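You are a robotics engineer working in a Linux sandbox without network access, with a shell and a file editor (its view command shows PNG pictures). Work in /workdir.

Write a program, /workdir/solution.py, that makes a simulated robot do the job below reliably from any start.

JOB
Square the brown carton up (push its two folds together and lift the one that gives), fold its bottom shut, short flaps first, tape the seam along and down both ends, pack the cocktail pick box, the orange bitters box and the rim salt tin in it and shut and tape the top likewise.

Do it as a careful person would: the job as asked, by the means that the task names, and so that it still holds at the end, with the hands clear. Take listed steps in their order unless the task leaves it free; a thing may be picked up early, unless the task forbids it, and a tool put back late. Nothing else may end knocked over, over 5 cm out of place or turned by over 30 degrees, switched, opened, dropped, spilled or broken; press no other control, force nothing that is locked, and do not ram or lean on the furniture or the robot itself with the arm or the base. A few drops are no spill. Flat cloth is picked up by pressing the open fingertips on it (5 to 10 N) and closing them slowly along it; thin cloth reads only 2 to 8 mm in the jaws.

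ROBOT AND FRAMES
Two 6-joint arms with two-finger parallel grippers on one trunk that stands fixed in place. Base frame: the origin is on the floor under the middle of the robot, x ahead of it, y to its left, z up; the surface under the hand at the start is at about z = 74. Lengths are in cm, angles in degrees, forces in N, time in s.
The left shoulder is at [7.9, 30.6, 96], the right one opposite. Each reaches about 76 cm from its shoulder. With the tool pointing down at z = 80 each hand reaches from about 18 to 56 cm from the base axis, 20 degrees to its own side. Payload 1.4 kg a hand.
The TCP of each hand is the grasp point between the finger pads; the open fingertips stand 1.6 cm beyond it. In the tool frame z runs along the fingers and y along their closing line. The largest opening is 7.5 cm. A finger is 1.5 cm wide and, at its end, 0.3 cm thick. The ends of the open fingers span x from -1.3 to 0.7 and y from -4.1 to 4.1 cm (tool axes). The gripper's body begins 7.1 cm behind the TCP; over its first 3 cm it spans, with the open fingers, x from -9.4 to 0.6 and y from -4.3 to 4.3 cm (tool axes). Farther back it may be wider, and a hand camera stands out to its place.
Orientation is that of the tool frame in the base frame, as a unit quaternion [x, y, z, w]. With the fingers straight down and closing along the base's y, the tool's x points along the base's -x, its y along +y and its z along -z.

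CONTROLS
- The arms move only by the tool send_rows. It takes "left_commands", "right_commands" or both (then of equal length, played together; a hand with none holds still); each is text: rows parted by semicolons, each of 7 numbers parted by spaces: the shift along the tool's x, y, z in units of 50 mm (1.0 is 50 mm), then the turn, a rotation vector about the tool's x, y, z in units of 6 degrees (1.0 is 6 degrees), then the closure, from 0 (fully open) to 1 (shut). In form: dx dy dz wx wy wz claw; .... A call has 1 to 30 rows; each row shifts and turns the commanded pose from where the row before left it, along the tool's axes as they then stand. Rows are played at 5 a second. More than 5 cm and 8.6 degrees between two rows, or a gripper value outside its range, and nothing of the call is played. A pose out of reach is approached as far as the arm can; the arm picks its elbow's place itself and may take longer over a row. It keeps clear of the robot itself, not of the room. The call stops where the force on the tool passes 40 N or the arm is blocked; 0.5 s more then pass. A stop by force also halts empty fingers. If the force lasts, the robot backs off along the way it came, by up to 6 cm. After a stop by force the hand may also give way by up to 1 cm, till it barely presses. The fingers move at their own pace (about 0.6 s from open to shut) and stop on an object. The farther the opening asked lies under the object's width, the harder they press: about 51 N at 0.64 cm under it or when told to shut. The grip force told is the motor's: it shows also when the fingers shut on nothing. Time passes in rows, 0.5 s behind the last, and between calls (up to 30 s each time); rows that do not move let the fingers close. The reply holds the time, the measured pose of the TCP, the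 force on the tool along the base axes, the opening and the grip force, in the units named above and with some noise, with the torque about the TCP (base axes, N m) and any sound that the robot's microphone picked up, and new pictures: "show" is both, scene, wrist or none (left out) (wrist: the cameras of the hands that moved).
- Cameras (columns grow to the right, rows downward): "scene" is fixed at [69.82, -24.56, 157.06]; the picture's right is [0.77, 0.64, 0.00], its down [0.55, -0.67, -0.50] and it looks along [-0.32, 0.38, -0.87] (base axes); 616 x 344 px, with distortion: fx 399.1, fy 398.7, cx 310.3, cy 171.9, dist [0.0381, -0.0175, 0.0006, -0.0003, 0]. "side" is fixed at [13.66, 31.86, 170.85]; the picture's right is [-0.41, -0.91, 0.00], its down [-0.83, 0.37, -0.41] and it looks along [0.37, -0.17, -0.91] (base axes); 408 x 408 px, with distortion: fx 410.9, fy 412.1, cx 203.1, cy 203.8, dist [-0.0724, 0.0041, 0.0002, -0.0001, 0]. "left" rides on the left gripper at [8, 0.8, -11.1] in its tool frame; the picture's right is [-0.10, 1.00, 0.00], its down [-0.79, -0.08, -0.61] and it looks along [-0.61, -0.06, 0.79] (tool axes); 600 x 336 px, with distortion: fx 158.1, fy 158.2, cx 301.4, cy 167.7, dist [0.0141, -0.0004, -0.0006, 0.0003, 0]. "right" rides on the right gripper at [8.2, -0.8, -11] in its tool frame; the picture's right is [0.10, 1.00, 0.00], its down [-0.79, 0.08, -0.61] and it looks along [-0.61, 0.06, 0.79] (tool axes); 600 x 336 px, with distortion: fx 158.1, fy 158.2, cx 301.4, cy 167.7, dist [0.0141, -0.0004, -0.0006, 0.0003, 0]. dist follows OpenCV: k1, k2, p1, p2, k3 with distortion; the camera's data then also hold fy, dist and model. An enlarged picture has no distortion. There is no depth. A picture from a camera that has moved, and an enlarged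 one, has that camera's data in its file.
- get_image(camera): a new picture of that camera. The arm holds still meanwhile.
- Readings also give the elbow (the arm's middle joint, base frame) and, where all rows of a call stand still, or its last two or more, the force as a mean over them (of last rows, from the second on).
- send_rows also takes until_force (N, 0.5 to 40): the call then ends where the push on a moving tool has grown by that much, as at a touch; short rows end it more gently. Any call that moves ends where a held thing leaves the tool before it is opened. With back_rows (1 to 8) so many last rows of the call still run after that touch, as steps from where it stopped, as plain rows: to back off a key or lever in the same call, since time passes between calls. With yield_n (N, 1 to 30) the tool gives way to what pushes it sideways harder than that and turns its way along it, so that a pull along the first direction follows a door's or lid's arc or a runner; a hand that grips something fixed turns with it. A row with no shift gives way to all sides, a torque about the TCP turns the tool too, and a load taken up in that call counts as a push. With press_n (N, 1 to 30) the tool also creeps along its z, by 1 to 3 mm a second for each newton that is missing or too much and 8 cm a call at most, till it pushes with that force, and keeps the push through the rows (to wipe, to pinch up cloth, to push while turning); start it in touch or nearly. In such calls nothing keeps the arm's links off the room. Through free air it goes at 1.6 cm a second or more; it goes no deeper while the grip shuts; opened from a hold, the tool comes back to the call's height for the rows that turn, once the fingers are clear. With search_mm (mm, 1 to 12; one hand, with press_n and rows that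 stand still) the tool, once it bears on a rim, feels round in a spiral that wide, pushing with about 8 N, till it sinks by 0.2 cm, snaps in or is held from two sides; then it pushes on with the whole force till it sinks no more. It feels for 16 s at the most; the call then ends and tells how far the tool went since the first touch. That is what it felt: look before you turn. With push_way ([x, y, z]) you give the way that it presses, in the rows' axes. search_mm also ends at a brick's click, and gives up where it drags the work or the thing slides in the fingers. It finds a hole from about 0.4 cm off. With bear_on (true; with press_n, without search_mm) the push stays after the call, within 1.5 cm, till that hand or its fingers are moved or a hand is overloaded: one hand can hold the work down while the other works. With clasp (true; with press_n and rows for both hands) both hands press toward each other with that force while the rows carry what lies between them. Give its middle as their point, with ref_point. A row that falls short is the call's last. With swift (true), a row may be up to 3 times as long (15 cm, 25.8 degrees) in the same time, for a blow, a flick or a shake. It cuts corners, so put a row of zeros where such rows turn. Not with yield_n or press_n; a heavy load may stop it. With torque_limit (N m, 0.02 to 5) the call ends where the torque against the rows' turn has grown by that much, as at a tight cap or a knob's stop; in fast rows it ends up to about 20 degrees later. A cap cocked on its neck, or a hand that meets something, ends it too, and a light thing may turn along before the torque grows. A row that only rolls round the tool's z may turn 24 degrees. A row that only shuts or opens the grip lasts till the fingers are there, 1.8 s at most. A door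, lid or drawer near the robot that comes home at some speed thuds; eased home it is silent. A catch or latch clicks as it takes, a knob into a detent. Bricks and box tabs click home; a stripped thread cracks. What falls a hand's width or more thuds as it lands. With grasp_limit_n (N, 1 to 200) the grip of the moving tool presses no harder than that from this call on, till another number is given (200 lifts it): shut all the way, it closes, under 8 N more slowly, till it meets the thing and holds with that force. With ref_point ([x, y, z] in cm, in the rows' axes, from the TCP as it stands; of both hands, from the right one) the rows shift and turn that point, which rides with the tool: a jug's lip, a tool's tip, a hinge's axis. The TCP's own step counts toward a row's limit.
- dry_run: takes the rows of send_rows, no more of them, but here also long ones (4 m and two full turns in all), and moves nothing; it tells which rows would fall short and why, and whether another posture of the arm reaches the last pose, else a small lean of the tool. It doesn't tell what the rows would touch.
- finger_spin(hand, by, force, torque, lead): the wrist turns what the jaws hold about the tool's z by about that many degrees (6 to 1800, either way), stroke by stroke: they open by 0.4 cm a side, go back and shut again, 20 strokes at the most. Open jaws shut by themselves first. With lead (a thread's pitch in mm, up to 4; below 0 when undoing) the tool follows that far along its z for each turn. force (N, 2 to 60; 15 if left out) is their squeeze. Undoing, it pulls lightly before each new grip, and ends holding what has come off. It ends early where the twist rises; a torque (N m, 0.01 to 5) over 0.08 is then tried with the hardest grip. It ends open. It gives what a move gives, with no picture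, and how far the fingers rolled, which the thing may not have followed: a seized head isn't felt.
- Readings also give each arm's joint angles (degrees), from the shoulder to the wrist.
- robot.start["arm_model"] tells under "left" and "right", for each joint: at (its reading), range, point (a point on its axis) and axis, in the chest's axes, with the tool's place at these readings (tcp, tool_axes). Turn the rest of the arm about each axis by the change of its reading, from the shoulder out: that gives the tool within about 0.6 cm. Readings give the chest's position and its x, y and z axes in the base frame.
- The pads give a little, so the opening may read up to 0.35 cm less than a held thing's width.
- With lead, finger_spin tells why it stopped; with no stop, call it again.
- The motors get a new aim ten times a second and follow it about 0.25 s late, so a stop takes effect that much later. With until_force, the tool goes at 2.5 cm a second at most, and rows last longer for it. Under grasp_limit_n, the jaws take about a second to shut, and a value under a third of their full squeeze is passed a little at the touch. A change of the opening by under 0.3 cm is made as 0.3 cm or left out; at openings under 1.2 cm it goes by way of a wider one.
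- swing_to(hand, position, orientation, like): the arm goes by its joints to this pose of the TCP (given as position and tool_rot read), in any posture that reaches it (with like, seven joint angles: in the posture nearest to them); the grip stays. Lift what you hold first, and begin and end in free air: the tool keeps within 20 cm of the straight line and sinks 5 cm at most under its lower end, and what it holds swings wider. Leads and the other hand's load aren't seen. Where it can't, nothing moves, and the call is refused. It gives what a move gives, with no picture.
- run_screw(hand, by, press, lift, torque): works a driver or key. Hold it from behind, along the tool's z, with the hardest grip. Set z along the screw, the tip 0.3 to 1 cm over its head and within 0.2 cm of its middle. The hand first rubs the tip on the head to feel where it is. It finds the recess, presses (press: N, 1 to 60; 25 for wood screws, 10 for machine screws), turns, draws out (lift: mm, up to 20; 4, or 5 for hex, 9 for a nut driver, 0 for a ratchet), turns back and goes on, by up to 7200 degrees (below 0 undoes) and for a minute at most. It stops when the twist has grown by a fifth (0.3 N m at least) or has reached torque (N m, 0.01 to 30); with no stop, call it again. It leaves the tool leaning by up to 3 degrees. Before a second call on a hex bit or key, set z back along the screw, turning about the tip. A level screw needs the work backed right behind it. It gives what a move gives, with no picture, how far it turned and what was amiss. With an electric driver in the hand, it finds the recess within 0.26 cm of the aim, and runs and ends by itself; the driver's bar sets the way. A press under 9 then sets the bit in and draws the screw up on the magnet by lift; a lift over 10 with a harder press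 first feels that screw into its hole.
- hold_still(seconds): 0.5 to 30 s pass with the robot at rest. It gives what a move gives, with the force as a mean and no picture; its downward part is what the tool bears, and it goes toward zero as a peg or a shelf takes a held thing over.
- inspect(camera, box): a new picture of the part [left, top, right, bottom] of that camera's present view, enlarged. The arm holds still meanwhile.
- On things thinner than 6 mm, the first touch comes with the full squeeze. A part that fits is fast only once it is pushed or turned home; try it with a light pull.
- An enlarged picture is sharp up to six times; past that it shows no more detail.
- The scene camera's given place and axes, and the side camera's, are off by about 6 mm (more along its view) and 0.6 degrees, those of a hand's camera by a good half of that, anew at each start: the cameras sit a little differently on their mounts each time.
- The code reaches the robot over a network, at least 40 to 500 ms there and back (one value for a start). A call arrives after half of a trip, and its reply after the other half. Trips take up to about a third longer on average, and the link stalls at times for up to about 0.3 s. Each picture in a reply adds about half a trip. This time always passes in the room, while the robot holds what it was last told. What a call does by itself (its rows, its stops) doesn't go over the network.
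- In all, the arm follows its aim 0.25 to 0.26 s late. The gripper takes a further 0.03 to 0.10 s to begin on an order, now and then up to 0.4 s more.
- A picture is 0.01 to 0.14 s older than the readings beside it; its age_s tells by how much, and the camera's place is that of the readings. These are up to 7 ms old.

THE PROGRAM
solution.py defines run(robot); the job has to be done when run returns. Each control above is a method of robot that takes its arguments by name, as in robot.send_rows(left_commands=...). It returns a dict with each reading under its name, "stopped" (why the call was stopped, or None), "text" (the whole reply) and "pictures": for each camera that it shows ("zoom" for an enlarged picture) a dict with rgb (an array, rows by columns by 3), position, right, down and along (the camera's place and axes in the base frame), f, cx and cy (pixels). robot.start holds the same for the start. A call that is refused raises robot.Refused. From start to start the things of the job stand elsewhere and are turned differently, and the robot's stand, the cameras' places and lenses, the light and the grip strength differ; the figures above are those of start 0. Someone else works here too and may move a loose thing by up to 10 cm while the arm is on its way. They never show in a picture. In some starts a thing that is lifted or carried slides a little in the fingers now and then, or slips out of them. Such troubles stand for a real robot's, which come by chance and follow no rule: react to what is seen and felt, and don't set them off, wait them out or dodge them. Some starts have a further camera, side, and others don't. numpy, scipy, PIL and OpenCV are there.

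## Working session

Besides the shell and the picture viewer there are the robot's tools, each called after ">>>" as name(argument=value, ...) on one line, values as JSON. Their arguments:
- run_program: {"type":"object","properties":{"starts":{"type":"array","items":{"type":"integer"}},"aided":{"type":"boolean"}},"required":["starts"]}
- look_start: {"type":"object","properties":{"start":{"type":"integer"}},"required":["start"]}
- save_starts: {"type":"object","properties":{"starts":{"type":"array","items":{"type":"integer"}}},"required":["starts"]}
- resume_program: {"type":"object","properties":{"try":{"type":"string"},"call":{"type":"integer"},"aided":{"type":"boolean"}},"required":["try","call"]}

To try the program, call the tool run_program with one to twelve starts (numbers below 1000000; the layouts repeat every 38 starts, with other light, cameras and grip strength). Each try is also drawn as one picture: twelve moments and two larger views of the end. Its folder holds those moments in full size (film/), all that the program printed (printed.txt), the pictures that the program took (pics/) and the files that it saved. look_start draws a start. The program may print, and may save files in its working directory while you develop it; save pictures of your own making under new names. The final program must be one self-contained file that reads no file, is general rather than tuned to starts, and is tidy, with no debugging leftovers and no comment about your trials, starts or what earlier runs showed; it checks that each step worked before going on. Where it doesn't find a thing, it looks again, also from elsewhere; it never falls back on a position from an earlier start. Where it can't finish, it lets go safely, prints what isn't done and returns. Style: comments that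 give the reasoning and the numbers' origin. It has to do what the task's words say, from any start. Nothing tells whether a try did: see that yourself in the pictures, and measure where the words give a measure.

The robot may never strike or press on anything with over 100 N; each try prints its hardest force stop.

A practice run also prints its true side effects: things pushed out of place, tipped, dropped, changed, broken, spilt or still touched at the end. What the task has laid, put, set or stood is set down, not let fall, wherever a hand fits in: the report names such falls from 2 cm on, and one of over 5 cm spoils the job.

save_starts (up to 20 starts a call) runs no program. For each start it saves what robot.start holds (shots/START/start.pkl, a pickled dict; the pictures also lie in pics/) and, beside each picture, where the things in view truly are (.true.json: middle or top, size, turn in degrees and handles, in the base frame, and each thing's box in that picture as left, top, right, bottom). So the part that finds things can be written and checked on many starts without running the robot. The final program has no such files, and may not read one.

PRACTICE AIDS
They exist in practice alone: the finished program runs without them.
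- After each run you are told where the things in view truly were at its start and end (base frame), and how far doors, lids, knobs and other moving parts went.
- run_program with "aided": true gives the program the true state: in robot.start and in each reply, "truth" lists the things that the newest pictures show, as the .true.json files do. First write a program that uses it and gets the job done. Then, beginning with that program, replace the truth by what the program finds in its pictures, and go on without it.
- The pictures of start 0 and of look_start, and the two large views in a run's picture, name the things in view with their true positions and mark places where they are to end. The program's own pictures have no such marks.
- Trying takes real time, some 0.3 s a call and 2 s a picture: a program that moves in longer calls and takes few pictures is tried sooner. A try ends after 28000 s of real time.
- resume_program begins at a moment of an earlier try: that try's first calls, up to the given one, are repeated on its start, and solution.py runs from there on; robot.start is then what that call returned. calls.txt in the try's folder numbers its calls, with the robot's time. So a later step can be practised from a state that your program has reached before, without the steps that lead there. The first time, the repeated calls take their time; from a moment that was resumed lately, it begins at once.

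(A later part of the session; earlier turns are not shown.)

```bash
cd /workdir && cat src/k_fold.py src/m_tape.py src/j_square.py
```

```text
# ---------------------------------------------------------------- folding
# These strokes are laid out at a flap's hinge, with x pointing into the carton and z up.

# The shut fingers are a pyramid. These are its edges, from the tip.
RIDGES = np.array([(x, y, -3.9) for x in (0, -4.4) for y in (-1.4, 1.4)])
CREASE = (35, 22, 35, 22)  # N cm that hold a flap shut
OVERLAP = 2.2  # how far from a flap's edge it is touched
LETTING_GO = 3  # the number of steps in which a fold ends


def hinge_frame(flap):
    return wall_frame(flap) @ shift(0, 0, HINGE[flap])


def folded(folds, flap, fold):
    return [fold if i == flap else other for i, other in enumerate(folds)]


def springs_to(depth):
    """Where a flap comes to rest after it has been held at that angle for some seconds."""
    return .6 * depth


def any_way(tilts):
    """Turns of the tool, with its axis so far from straight down."""
    toward, tilt, roll = choices(range(0, 360, 30), tilts, range(0, 360, 30))
    return rz(toward) @ ry(tilt) @ rz(roll) @ DOWN


def leaning(turn):
    """How far the fingers' foremost ridge leans toward +x."""
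    ridges = at(turn, RIDGES)
    return angle(ridges[..., 0], ridges[..., 2]).max(-1)


def folding(flap, upper, lower, depth):
    """The strokes that fold a flap down to depth degrees: one for the flap, one that backs the opposite wall.

    Far past level, the jaws straddle the wall and nip the flap against it.
    """
    start, rest, straddle = upper[flap], springs_to(depth), depth > 135
    folds = [start, *np.linspace(start, depth, int((depth - start) / 13) + 2), max(rest, 80), rest, rest]
    if straddle:
        lean, last, pitch, flip, y = choices((-25, 0, 25, 45), (-8, 0, 8), range(-48, 49, 12), (90, 270), (-4.5, -2, 0, 2, 4.5))
        upright = rx(pitch) @ rz(flip) @ DOWN
    else:
        upright = any_way((8, 22, 36, 50, 65))
        way, lean, y = choices(range(len(upright)), (-25, 0, 25), (-3, 0, 3))
        upright, last = upright[way.astype(int)], 0
    tools, widths, forces = [], [], []
    for step, fold in enumerate(folds):
        pushing, off = 0 < step < len(folds) - LETTING_GO, 2.2 * (step in (0, len(folds) - 1))
        share = np.interp(fold, (20, 80), (0, 1)) if step < len(folds) - LETTING_GO else 1
        turn = ry(share * last + (1 - share) * lean) @ upright
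        # A ridge that leans over the flap meets its edge before the tip meets its face.
        slope = 90 - np.clip(leaning(turn), fold, max(fold, 80))
        x, _, z = at(ry(fold), (-.3, 0, FLAP)) + at(ry(max(fold, 30)), -off * EX)
        widths.append(straddle * np.interp(fold, (100, 130, 165), (6.6, 4.4, 1.3)))
        overlap = np.interp(fold, (100, 155), (OVERLAP, 4))
        x, z = x - overlap * cos(slope), z - overlap * sin(slope)
        inner = np.sign(turn[:, 0, 1]) * widths[-1] / 2
        tools.append(hinge_frame(flap) @ tips_at(x, y, z, turn) @ shift(0, -inner, 0))
        forces.append(pushing * CREASE[flap] * min(.2 + (fold - start) / 70, 1) / (FLAP - overlap) * at(ry(fold), EX))
    scenes = [carton_model(90, folded(upper, flap, fold), lower) for fold in folds]
    push = Stroke(table_of(tools), scenes, widths, forces @ hinge_frame(flap)[:3, :3].T, touching=6,
                  liking=-np.abs(y) / 30 - np.abs(last) / 80 - np.abs(lean) / 400)
    turn, offs = any_way((10, 30, 50, 70)), [2.5] + (len(folds) - 2) * [.6] + [2.5]
    turn = turn[leaning(turn) < 36]
    hook = np.tan(np.radians(np.maximum(leaning(turn), 0)))
    back = Stroke(table_of([hinge_frame(flap - 2) @ tips_at(-off - 2 * hook, 0, -2, turn) for off in offs]), scenes, touching=6, liking=-hook / 3,
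                  forces=np.outer(np.maximum(np.array(forces)[:, 0], 0), hinge_frame(flap - 2)[:3, 0]))
    return push, back


def either_way(bench, strokes, frame):
    """The merit of the best plans for two strokes, whichever hand takes which, and those plans."""
    return max([both_plans(bench, strokes[::way], frame) for way in (1, -1)], key=liked)


def fold_planner(bench, flap, depth):
    strokes = folding(flap, bench.folds["upper"], bench.folds["lower"], depth)
    return lambda frame: either_way(bench, strokes, frame)


def fold_down(bench, flap, depth):
    for _ in range(3):
        upper = bench.folds["upper"]
        plans = begin(bench, position(bench, lambda bench: fold_planner(bench, flap, depth)), "fold it")
        bench.play(plans, STEPS[:-LETTING_GO])
        bench.rig.robot.hold_still(seconds=6)  # the crease sets with time
        bench.play(plans, STEPS[-LETTING_GO:])
        set_carton(bench, upper=folded(upper, flap, springs_to(depth)))
        look(bench, [flap], 3, [dict(upper=folded(upper, flap, fold)) for fold in (3, 25, 50)])
        if bench.folds["upper"][flap] > min(springs_to(depth), 90) - 10:
            return
    raise Trouble("a flap does not stay folded")


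def fold_pair(bench, flaps, depth):
    """Fold two opposite flaps, the handier one first."""
    for flap in sorted(flaps, key=lambda flap: -fold_planner(bench, flap, depth)(bench.poses[CARTON])[0]):
        fold_down(bench, flap, depth)


def fold_bottom(bench):
    """The long flaps jam on short ones that stand up at all, so these are creased far into the empty carton."""
    fold_pair(bench, (1, 3), 156)
    fold_pair(bench, (0, 2), 93)


def turn_over(bench):
    set_carton(bench, bench.poses[CARTON] @ ry(180), opening=180 - bench.folds["opening"], upper=OPEN, lower=SHUT)
    stand_up(bench)


# ---------------------------------------------------------------- taping
# The seam's frame lies on the shut flaps, with x the way that the gun travels.

SEAM = shift(0, 0, HINGE[0] + THICK / 2) @ rz(90)
END, LEG = 10.5 + THICK, 5.5  # the end walls' outer faces, and how far the tape goes down them
# Only with the hand's camera toward its nose can the wrist hang the gun nose down.
GUN_GRASP = shift(-6.5, HANDLE_Y, 0) @ rz(180) @ DOWN
PRESSING = 4  # the number of steps in which the long flaps are pressed shut
CUTTING = 3  # the number of steps in which the tape is cut


def gun_stroke(steps, scene, held, liking):
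    """Each step is the roller's (x, z), how far the nose points forward, and the roller's (x, z) force."""
    tools = [SEAM @ shift(x, 0, z) @ ry(-lean) @ aligned_to(-EZ, EY) @ pose(-ROLLER) @ inv(held) for x, z, lean, *_ in steps]
    return Stroke(table_of(tools), len(steps) * [scene], forces=[SEAM[:3, :3] @ (ahead, 0, up) for *_, ahead, up in steps],
                  touch=at(held, ROLLER), cargo=cargo_of(TAPE_GUN, held), liking=liking)


def taping(bench):
    """The strokes of the hand that holds the carton and of the gun: at the near end, along the top, at the far end.

    The tape sticks only under a few newtons, more than the carton's friction on the table takes.
    So the other hand presses on the flaps ahead of the gun at first, and beside it at last.
    """
    held = bench.held[RIGHT][1] if RIGHT in bench.held else inv(GUN_GRASP)
    upper, lower, r = bench.folds["upper"], bench.folds["lower"], ROLLER_RADIUS
    shut = carton_model(90, SHUT, lower)
    near, far = vec(8, 16, 25), vec(-56, -64, -72)  # so that the gun's frame and its blade clear the end walls
    # At an edge, the roller is let round it before the push changes direction, or it would catch there.
    steps = PRESSING * [(-END - r - 3, -LEG, near, 0, 0)] + [
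        (-END - r - .5, -LEG, near, 0, 0), (-END - r, -LEG, near, 4, 0), (-END - r, -2.5, near, 4, 0), (-END - r, -.5, near, 4, 0),
        (-END + 1.3, r + .2, near, 0, 0), (-END + 1.7, r, near, 0, -7), (-4, r, near, 0, -8), (2, r, near, 0, -8)]
    y, yaw, pitch, flip = choices((6.5, 8.5), (-30, -15, 0, 15, 30), range(-60, 61, 15), (90, 270))
    holding = [(7.2, 7, 0), (7.2, 3.2, 2), (6, 1.7, 10)] + (len(steps) - 3) * [(5, .3, 16)]
    ahead = Stroke(table_of([tips_at(0, y, SEAM[2, 3] + z, rz(yaw) @ rx(pitch) @ rz(flip) @ DOWN) for _, z, _ in holding]),
                   [carton_model(90, np.maximum(upper, fold), lower) for fold in (0, 54, 70)] + (len(steps) - 3) * [shut],
                   [width for width, *_ in holding], [-force * EZ for *_, force in holding], touching=4, liking=-np.abs(yaw) / 150)
    near_end = ahead, gun_stroke(steps, shut, held, -np.abs(near - 16) / 100)

    steps = [(2.5, r, 12, 0, -8), (4, r, -10, 0, -9), (6, r, -35, 0, -7), (8, r, far, 0, -6)]
    top = gun_stroke(steps, shut, held, -np.abs(far + 64) / 100)

    steps = 2 * [(8, r, far, 0, -6)] + [
        (END - .6, r, far, 0, -6), (END + r + .2, -1.3, far, 0, 0), (END + r, -1.6, far, -4, 0), (END + r, -2.5, far, -4, 0),
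        (END + r, -LEG, far, -4, 0), (END + r, -LEG, -45, -4, 0), (END + r + .9, -LEG, -26, -3, 0), (END + r + 3.5, -LEG, -26, 0, 0)]
    turn = any_way((8, 22, 38, 52, 66))
    way, x, y = choices(range(len(turn)), (-5.2, 0, 5.2), (-6, -2, 2, 6))
    heights = [3] + (len(steps) - 1) * [.3]
    beside = Stroke(table_of([tips_at(x, y, SEAM[2, 3] + z, turn[way.astype(int)]) for z in heights]), len(steps) * [shut],
                    forces=[-17 * (z < 1) * EZ for z in heights], liking=-np.abs(x) / 40 - np.abs(y - 1) / 30)
    return near_end, top, (beside, gun_stroke(steps, shut, held, -np.abs(far + 64) / 100))


def gun_taking(bench, t):
    return best_plan(bench, grasping(TAPE_GUN, GUN_GRASP[None]), t, [RIGHT], things=[TAPE_GUN])


def seam_planner(bench):
    """The planner for taping from whichever end is handier. Its plans are those for the near end."""
    near_end, top, far_end = taping(bench)

    def plan(frame):
        merit = 1
        for stroke in (far_end[1], near_end[1], top):
            if (merit := min(merit, best_plan(bench, stroke, frame, [RIGHT])[0])) < 0:
                return -1, ()
        near, plans = both_plans(bench, near_end, frame)
        merit = min(merit, near, both_plans(bench, far_end, frame, 1000)[0] if plans else -1)
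        return (merit, plans) if merit > 0 else (-1, ())
    return lambda frame: max(plan(frame), plan(frame @ rz(180)), key=first)


def rolled(bench, plans, part):
    """Play these steps, and tell whether the tape was heard running off the roll without parting."""
    bench.rig.heard = ""
    bench.play(plans, part, speed=4)
    return "rip" in bench.rig.heard and "snap" not in bench.rig.heard


def lay_strip(bench):
    """One pass of the gun. Tells whether the tape has run from its first touch to the end of the far leg."""
    plans = begin(bench, seam_planner(bench), "tape it")
    (_, top, far_end), frame = taping(bench), plans[0].frames[0]
    bench.play(plans, STEPS[:PRESSING], speed=4)
    ran = [rolled(bench, plans, STEPS[PRESSING:PRESSING + 3]), rolled(bench, plans, STEPS[PRESSING + 3:])]
    if not all(ran) or bench.lag(plans[1]) > 3:
        note(ran, bench.lag(plans[1]))
        bench.play(plans[1:], STEPS[::-1])
        bench.play(plans[:1], STEPS[:1])
        return False
    set_carton(bench, upper=SHUT)
    bench.play(plans[:1], STEPS[:1])
    plans, last = best_plan(bench, top, frame, [RIGHT])[1], both_plans(bench, far_end, frame, 3000)[1]
    if not plans or not last:
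        return False
    bench.stand_by(LEFT, plans[0])
    ran.append(rolled(bench, plans, STEPS[:]))
    bench.grip({LEFT: 0})
    bench.play(last[1:], STEPS[:1])
    bench.go(LEFT, bench.postures(last[0])[0])
    bench.play(last, STEPS[:2], speed=4)
    ran += [rolled(bench, last, STEPS[2:-CUTTING - 1]), rolled(bench, last, STEPS[-CUTTING - 1:-CUTTING])]
    note(ran, ctruth())
    bench.play(last, STEPS[-CUTTING:])
    bench.play(last[:1], STEPS[:1])
    bench.stand_by(LEFT, last[1])
    return all(ran)


def tape_seam(bench):
    within_reach(bench, TAPE_GUN, lambda t: gun_taking(bench, t)[0])
    for _ in range(3):
        position(bench, seam_planner)
        rest, = reach_for(bench, TAPE_GUN, lambda t: gun_taking(bench, t))
        take(bench, TAPE_GUN, rest)
        done = lay_strip(bench)
        set_down(bench, rest)
        look(bench, (0, 2), alternatives=[dict(upper=(54, 90, 54, 90))])
        if done and min(bench.folds["upper"]) > 80:
            set_carton(bench, upper=SHUT)
            return
    raise Trouble("the tape does not stick")


# ---------------------------------------------------------------- squaring up
# These strokes are laid out on the table under the carton's lower long wall, with y along the
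# flat carton. Its left fold lies on the table; the right one stands 0.6 cm off it, and gives.

RIGHT_CREASE = vec(0, -10.5, THICK)
RELEASE = 5  # the number of steps in which a squeeze lets go


def in_the_folds(opening, clear=0):
    """Where the tips sit, as (y, z). Past square, the carton rocks up on its right crease."""
    left = RIGHT_CREASE + at(rx(max(opening - 90, 0)), 21 * EY) + (0, .4 + clear, .1 + clear)
    right = RIGHT_CREASE + at(rx(-min(opening, 90)), -15 * EY) + (0, -.2 - clear, -.1 + clear / 2)
    return left[1:], right[1:]


@functools.cache
def squeeze(hand, start):
    """Push on the folds with 15 N, lift the right one, and follow the folds as they near each other.

    The creases spring back by a third, so the carton is pressed past square, to their stop at 135 degrees.
    """
    if start < 8:
        steps = [(2, 0, (11.8, 3), (-26.9, 3)), (2, 0, (11.4, .4), (-26.7, .7)), (2, 0, (11.2, 0), (-26, .7)),
                 (2, 6, (11.2, 0), (-25.3, .7)), (2, 15, (11.2, 0), (-25.3, .7)), (12, 15, (11.2, 0), (-25.3, 3.7))]
    else:
        steps = [(start, 0, *in_the_folds(start, 2.5)), (start, 0, *in_the_folds(start))]
    steps += [(opening, max(3, 10 - opening / 9), *in_the_folds(opening))
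              for opening in (20, 35, 50, 70, 90, 105, 120, 135) if opening > start]
    steps += [(135, 12, *in_the_folds(135))] + [(opening, 0, *in_the_folds(opening)) for opening in (135, 120, 105, 90)]
    steps.append((90, 0, *in_the_folds(85, 3)))
    side = 1 if hand == LEFT else -1
    yaw, pitch, tilt, flip = choices((-20, 0, 20), range(-45, 46, 15), (33, 42), (0, 180))
    table, tools, scenes, forces = pose(ahead_of_middle(start)) @ inv(LYING), [], [], []
    for opening, force, *tips in steps:
        mine, other = np.array(tips)[::side]
        lean = tilt + (hand == LEFT) * min(opening, 90) / 12
        tools.append(table @ tips_at(0, *mine, rz(yaw) @ ry(pitch) @ rx(-side * lean) @ rz(flip) @ DOWN))
        rocked = pose(RIGHT_CREASE) @ rx(max(opening - 90, 0)) @ pose(-RIGHT_CREASE)
        scenes.append(moved(table @ rocked @ LYING @ pose(-ahead_of_middle(opening)), carton_model(opening)))
        forces.append(force * unit(vec(0, *(other - mine))) @ LYING[:3, :3])
    return Stroke(table_of(tools), scenes, forces=forces, touching=4,
                  liking=-np.abs(yaw) / 150 - np.abs(pitch) / 150 - (tilt - 33) / 100)


@functools.cache
def drag():
    """Both open fingertips press on the flat carton, and take it along."""
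    x, y, yaw, pitch = choices((0, 4, 8), (-4.5, 0, 4.5, 9.5), range(0, 360, 20), (-15, 0, 20, 40))
    heights = np.array([3.5] + 8 * [1.1] + [3.5])
    return Stroke(table_of([inv(LYING) @ tips_at(x, y, z, rz(yaw) @ ry(-pitch) @ DOWN) for z in heights]),
                  len(heights) * [carton_model(2)], 7., np.outer(-8 * (heights < 2), LYING[2, :3]),
                  liking=-np.hypot(x, y) / 50 - np.abs(pitch) / 200)


def opened(bench, frame, opening):
    """The carton's frame once it has opened that far, with its lower wall where it is."""
    return frame @ pose(ahead_of_middle(bench.folds["opening"]) - ahead_of_middle(opening))


def squeezing(bench, frame):
    merit, plans = both_plans(bench, [squeeze(hand, round(bench.folds["opening"])) for hand in HANDS], frame)
    room = min(gaps(at(opened(bench, frame, opening), edge_points(carton_model(opening))), bench.solids(CARTON) + TRUNK).min()
               for opening in (45, 90))
    return min(merit + sum(plan.liking for plan in plans), room / 1.5), plans


def dragging(bench, start, goal):
    way = between(start, goal, 7)
    if carton_room(bench, way).min() < min(1, carton_room(bench, start) - .1):
        return -1, ()
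    return best_plan(bench, drag(), np.concatenate([[start, start], way, [goal]]), most=40)


def slide_clear(bench):
    """Slide the flat carton to where both hands can get at its folds, if they cannot here."""
    for _ in range(3):
        frame = bench.poses[CARTON]
        merit = squeezing(bench, frame)[0]
        if merit > .5:
            return
        goal, better = best_of(spots(bench, frame, range(-60, 61, 10)),
                               [lambda goal: squeezing(bench, goal)[0], lambda goal: dragging(bench, frame, goal)[0]])
        note('slide', merit, better, place(frame), goal is not None and place(goal))
        if goal is None or better < merit + .15:
            return
        plans = begin(bench, lambda start: dragging(bench, start, goal), "slide it")
        bench.play(plans, STEPS[:2], speed=4)
        bench.play(plans, STEPS[2:])
        set_carton(bench, plans[0].frames[-1])
        look(bench)


def square_up(bench):
    seconds = 2
    for height in (0, .3, -.2, .1, .2, -.1, 0, 0):  # the right fold is only 0.7 cm thick, and may be missed
        if bench.folds["opening"] < 8:
            slide_clear(bench)
        plans = begin(bench, lambda frame: squeezing(bench, frame), "square it up")
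        plans[1].frames = shift(0, 0, height) @ plans[1].frames
        bench.play(plans, STEPS[:-RELEASE], speed=4.5)
        bench.rig.robot.hold_still(seconds=seconds)  # the creases set with time
        note(ctruth())
        bench.play(plans, STEPS[-RELEASE:], speed=7)
        look(bench, skew=10, alternatives=[dict(frame=opened(bench, bench.poses[CARTON], opening), opening=opening)
                                           for opening in (85, 20, 40, 55, 70, 100)])
        if bench.folds["opening"] > 88:
            return
        seconds = min(seconds + 90 - bench.folds["opening"], 30) if bench.folds["opening"] > 70 else seconds
    if bench.folds["opening"] < 80:
        raise Trouble("the carton does not stay square")
```

```bash
cd /workdir && cat dev/lib.py dev/hook.py dev/B dev/w4.py
```

```text
import glob as _g,os,sys,time
os.environ['OMP_NUM_THREADS']='1';os.environ['OPENBLAS_NUM_THREADS']='1'
from common import truth,start,save,grid,loadpic,ortho,pickle,json,glob
for _f in sorted(_g.glob('/workdir/src/*.py')): exec(compile(open(_f).read(),_f,'exec'))
np.set_printoptions(precision=2,suppress=True,linewidth=200)
class Fake:
    def __init__(s,n): s.start=start(n)
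FLAT=moved(LYING,carton_model(2))
def trueposes(T):
    P={};T=dict(T)
    if 'red tape gun' in T: T['tape gun']=T['red tape gun']
    if 'brown carton back wall' in T:
        c=T['brown carton back wall'];a=c['axis'];yaw=T['brown carton']['yaw']+90 if 'brown carton' in T else angle(-a[1],-a[0])
        P[CARTON]=shift(*c['centre'][:2],74)@rz(yaw)@shift(0,7.5,0)
    for k in MODELS:
        if k in T: P[k]=pose(T[k]['centre'])@rz(T[k]['yaw']+90*(k=='tape gun board'))
    return P
def show(v,model,others=(),sc=1.5,reach=.4):
    im=cv2.resize(v.rgb.clip(0,255).astype(np.uint8),None,fx=sc,fy=sc,interpolation=cv2.INTER_CUBIC)
    o=Outline(v,model,others);a=o.pixels.copy();o.match(reach)
    for p,q,f,s in zip(a,o.pixels,o.found,o.scale):
        ok=f and norm(p-q)/s<.2
        cv2.circle(im,tuple(np.int32((p+.5)*sc).tolist()),1,(0,255,0) if ok else (255,0,255),-1)
    return im
class _U(pickle.Unpickler):
    def persistent_load(s,k): return globals().get(k)
def load(f): return _U(open(sorted(glob.glob('/workdir/runs/'+f))[-1],'rb')).load()
def views(run):
    V=load(run+'/views.pkl')
    for v in V:
        v.rgb=v.rgb.astype(np.float32);soft=cv2.GaussianBlur(v.rgb,(0,0),.8)+6;v.chroma=-1.5*np.diff(soft)/soft.sum(-1,keepdims=True)
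    return V
def note(*a): print(*a)
def sv(n):
    D,poses,faults,seats,T,E=pickle.load(open(f'/tmp/sv{n}.pkl','rb'));V=[]
    for d in D: v=View.__new__(View);v.__dict__.update(d);v.stance={h:s[::2] for h,s in v.stance.items()};V.append(v)
    b=Bench(Rig(Fake(n%38)));b.rig.recalibrate({h:np.delete(f,12) for h,f in faults.items()},seats);b.poses=poses;b.models[CARTON]=FLAT
    return b,V,T,E
def crop(v,P,half,size=300,model=None):
    u=v.project(P);r=half*v.focus[0]/dot(P-place(v.eye),v.eye[:3,2]);k=size/2/r
    M=np.array([[k,0,size/2-k*u[0]],[0,k,size/2-k*u[1]]]);im=cv2.warpAffine(v.rgb.clip(0,255).astype(np.uint8),M,(size,size),flags=cv2.INTER_CUBIC)
    for sh,t in model or []:
        if not hasattr(sh,'points'): sh=Shape(sh.half,CARD,sh.round)
        for p in v.project(at(t,sh.points)): cv2.circle(im,tuple(np.int32(np.round(M@[*p,1])).tolist()),1,(0,255,255),-1)
    return im
ALL=(0,7,13,17,21,22,12,16,3,9,28,35)
def bench(n):
    P,W,O,F=pickle.load(open(f'/workdir/dev/b{n}.pkl','rb'));b=Bench(Rig(Fake(n)));b.rig.recalibrate(F,b.rig.seats)
    P[CARTON]=P[CARTON]@shift(0,-7.5,0);b.poses=P;b.models[CARTON]=FLAT;b.walls=[(Shape(h),t) for h,t in W];b.off_table=[(Shape(h),t) for h,t in O];b.rig.aim={h:PARKED for h in HANDS}
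    return b
class Dummy:
    def hold_still(s,**k): pass
def dry(n):
    """bench whose moves only update the aims"""
    global look
    b=bench(n);r=b.rig;r.robot=Dummy();set_carton(b,b.poses[CARTON]@LYING)
    def move(paths,speed=8,loads=None,widths=None,rest=1,**o):
        for h,q in paths.items(): r.aim[h]=np.array(q)[-1];r.width[h]=float(np.ravel((widths or {}).get(h,r.width[h]))[-1])
    r.move=move;r.opening=lambda h:r.width[h];r.posture=lambda h:r.aim[h]
    G=globals();G['look']=lambda *a,**k:None;G['locate']=G['feel_gun']=G['look'];G['holds']=lambda *a:True
    return b
def top(b,extra=(),plans=(),sc=3.2):
    im=np.full((int(130*sc),int(160*sc),3),255,np.uint8)
    P=lambda p:np.int32(np.stack([(80-p[...,1])*sc,(105-p[...,0])*sc],-1))
    def draw(model,c):
        for sh,t in model:
            if sh.round: pts=np.array([(sh.half[0]*cos(a),sh.half[0]*sin(a),z*sh.half[2]) for a in range(0,360,20) for z in (-1,1)])
            else: pts=np.array(list(itertools.product((-1,1),repeat=3)))*sh.half
            cv2.polylines(im,[cv2.convexHull(P(at(t,pts)))],True,c,1)
    draw(TRUNK,(0,0,0));draw(b.walls,(0,0,255));draw(b.off_table,(0,160,0));draw(b.solids(),(180,100,0));draw(extra,(255,0,0))
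    for pl in plans:
        for p,r in zip(pl.balls[len(pl.balls)//2],pl.radii): cv2.circle(im,tuple(P(p).tolist()),int(r*sc),(120,120,120),1)
    for h in HANDS: cv2.circle(im,tuple(P(MOUNT[h]).tolist()),4,(0,0,0),-1)
    return im
def ctruth(): return ''
def why(b,hand,q):
    body,o=b.body(hand),b.body(OTHER[hand]);B=body.balls(q);d={k:moved(t,b.models[k]) for k,t in b.poses.items()};d.update(walls=b.walls,table=TABLE_TOP,ceil=CEILING)
    r={k:(gaps(B,m)-body.radii)[body.part>0].min() for k,m in d.items()};r['own']=own_gap(body,B)+1;r['other']=gap_between(B,body.radii,o.balls(b.rig.aim[o.arm.hand]),o.radii)
    return np.int32(q),{k:round(float(v),1) for k,v in r.items() if v<4}
_go=Bench.go
def go_(s,hand,goal,*a,**k):
    try: _go(s,hand,goal,*a,**k)
    except Trouble:
        print(hand,'from',*why(s,hand,s.rig.aim[hand]),'to',*why(s,hand,goal));raise
Bench.go=go_


# ================= dev hook
import pickle, base64, traceback, time as _time, sys as _sys, io as _io
np.set_printoptions(precision=1, suppress=True, linewidth=220)
_LOG = []
class Spy:
    def __init__(s, robot, n=0):
        s.r, s.n, s.start, s.Refused, s.truth, s.now, s.calls = robot, n, robot.start, robot.Refused, {}, {}, []
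        s.take(robot.start)
    def take(s, r):
        s.now = {t['name']: t for t in r.get('truth', [])}; s.truth.update(s.now)
    def __getattr__(s, k):
        f = getattr(s.r, k)
        def g(**kw):
            s.n += 1
            r = f(**kw); s.take(r)
            s.calls.append((s.n, k, {a: b for a, b in r.items() if a not in ('pictures', 'text')}))
            if r.get('heard'): note('   heard', r['heard'])
            return r
        return g
def note(*a):
    _LOG.append('%d ' % SPY.n + ' '.join('%.2f' % x if isinstance(x, float) else str(x) for x in a))
def ctruth():
    T = SPY.now
    a = lambda k: '%d' % round(T['brown carton ' + k]['now']) if 'brown carton ' + k in T else '-'
    c = T.get('brown carton', {})
    return ' '.join(str(x) for x in ['|C', *c.get('centre', []), 'y', c.get('yaw'), 't', c.get('tilt'), 'W', a('left wall'), 'b', *[a(k + ' bottom flap') for k in ('left', 'right', 'front', 'back')], 't', *[a(k + ' top flap') for k in ('left', 'right', 'front', 'back')]])
class _P(pickle.Pickler):
    def persistent_id(s, o):
        if isinstance(o, Spy): return 'SPY'
        if isinstance(o, type) and globals().get(o.__name__) is o and o.__module__ == __name__: return o.__name__
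class _U(pickle.Unpickler):
    def persistent_load(s, k): return globals()[k]
def dumps(o):
    b = _io.BytesIO(); _P(b).dump(o); return b.getvalue()
def loads(b): return _U(_io.BytesIO(b)).load()
def checkpoint(bench, name):
    note('== checkpoint', name); open(f'cp_{name}_{SPY.n}.pkl', 'wb').write(dumps(bench))
def zoom(bench, cam, P, half):
    v = bench.rig.view(cam); u, w = v.project(np.array(P, float)); r = half * v.focus[0] / norm(P - place(v.eye)); H, W = v.rgb.shape[:2]
    SPY.inspect(camera=cam, box=[int(max(u - r, 0)), int(max(w - r, 0)), int(min(u + r, W)), int(min(w + r, H))])
VIEWS = []
_view = Rig.view
def view_(s, *a, **k):
    v = _view(s, *a, **k); v.call = SPY.n; v.truth = dict(SPY.now); VIEWS.append(v); return v
Rig.view = view_
def run(robot):
    global SPY
    SPY = Spy(robot, CALL)
    try:
        if STATE:
            bench = loads(base64.b64decode(STATE))
            for o, k, v in ((bench, 'held', {}), (bench, 'packed', {}), (bench.rig, 'borne', {h: [] for h in HANDS})): o.__dict__.setdefault(k, v)
        else:
            bench = Bench(Rig(SPY))
        main(bench)
    except Exception:
        note('FAIL', ' < '.join('%s:%d' % (f.name, f.lineno) for f in traceback.extract_tb(_sys.exc_info()[2])[:0:-1]), repr(_sys.exc_info()[1]))
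    finally:
        for v in VIEWS: v.rgb = v.rgb.astype(np.float16); v.chroma = None
        open('views.pkl', 'wb').write(dumps(VIEWS)); open('end.pkl', 'wb').write(dumps(bench))
        open('log.txt', 'w').write('\n'.join(_LOG) + '\n'); pickle.dump((SPY.calls, SPY.truth), open('calls.pkl', 'wb'))
def cerr(frame, opening):
    T = SPY.now; W = np.array([place(frame @ wall_frame(i, opening)) for i in range(4)]); out = []
    for k in ('brown carton', 'brown carton back wall', 'brown carton left wall', 'brown carton right wall'):
        if k in T: d = W - T[k]['centre']; out.append(d[norm(d).argmin()])
    return 'err %s %.1f ' % (np.mean(out, 0), norm(np.array(out)).max()) + ctruth() if out else ''
def trace(bench, plans, a, b, every=1, frame=None, speed=5):
    for i in range(a, b, every):
        j = min(i + every, b); bench.play(plans, STEPS[i:j], speed)
        R = (bench.poses[CARTON] if frame is None else frame)[:3, :3]
        note(j - 1, *[(at(bench.rig.tool(p.hand), p.stroke.touch) - at(p.frames[j - 1] @ p.tools[j - 1], p.stroke.touch)) @ R for p in plans], ctruth())
def terr(name, t):
    T = SPY.now.get('red tape gun' if name == TAPE_GUN else name) or SPY.now.get(name)
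    return 'err %s %.1f' % (place(t) - T['centre'], wrap(2 * (heading(t) - T.get('yaw', 0))) / 2) if T else ''
#!/usr/bin/env python3
"""B exp.py [run checkpoint]: src + hook + exp -> solution.py"""
import sys,glob,base64
s=''.join(open(f).read() for f in sorted(glob.glob('/workdir/src/*.py')))+open('/workdir/dev/hook.py').read()
state,call=None,0
if len(sys.argv)>2:
    f=sorted(glob.glob(f'/workdir/runs/{sys.argv[2]}*/cp_{sys.argv[3]}_*.pkl'))[-1];state=base64.b64encode(open(f,'rb').read());call=int(f[:-4].split('_')[-1]);print(f)
s+=f'STATE={state!r}\nCALL={call}\nFROM={(sys.argv[3] if state else None)!r}\n'+open('/workdir/dev/'+sys.argv[1]).read()
compile(s,'s','exec');open('/workdir/solution.py','w').write(s)
def main(bench):
    turn_over(bench);checkpoint(bench,'flipped')
    for h in HANDS: bench.stand_by(h)
    for c in bench.rig.seats: zoom(bench,c,place(bench.poses[CARTON]),17)
```

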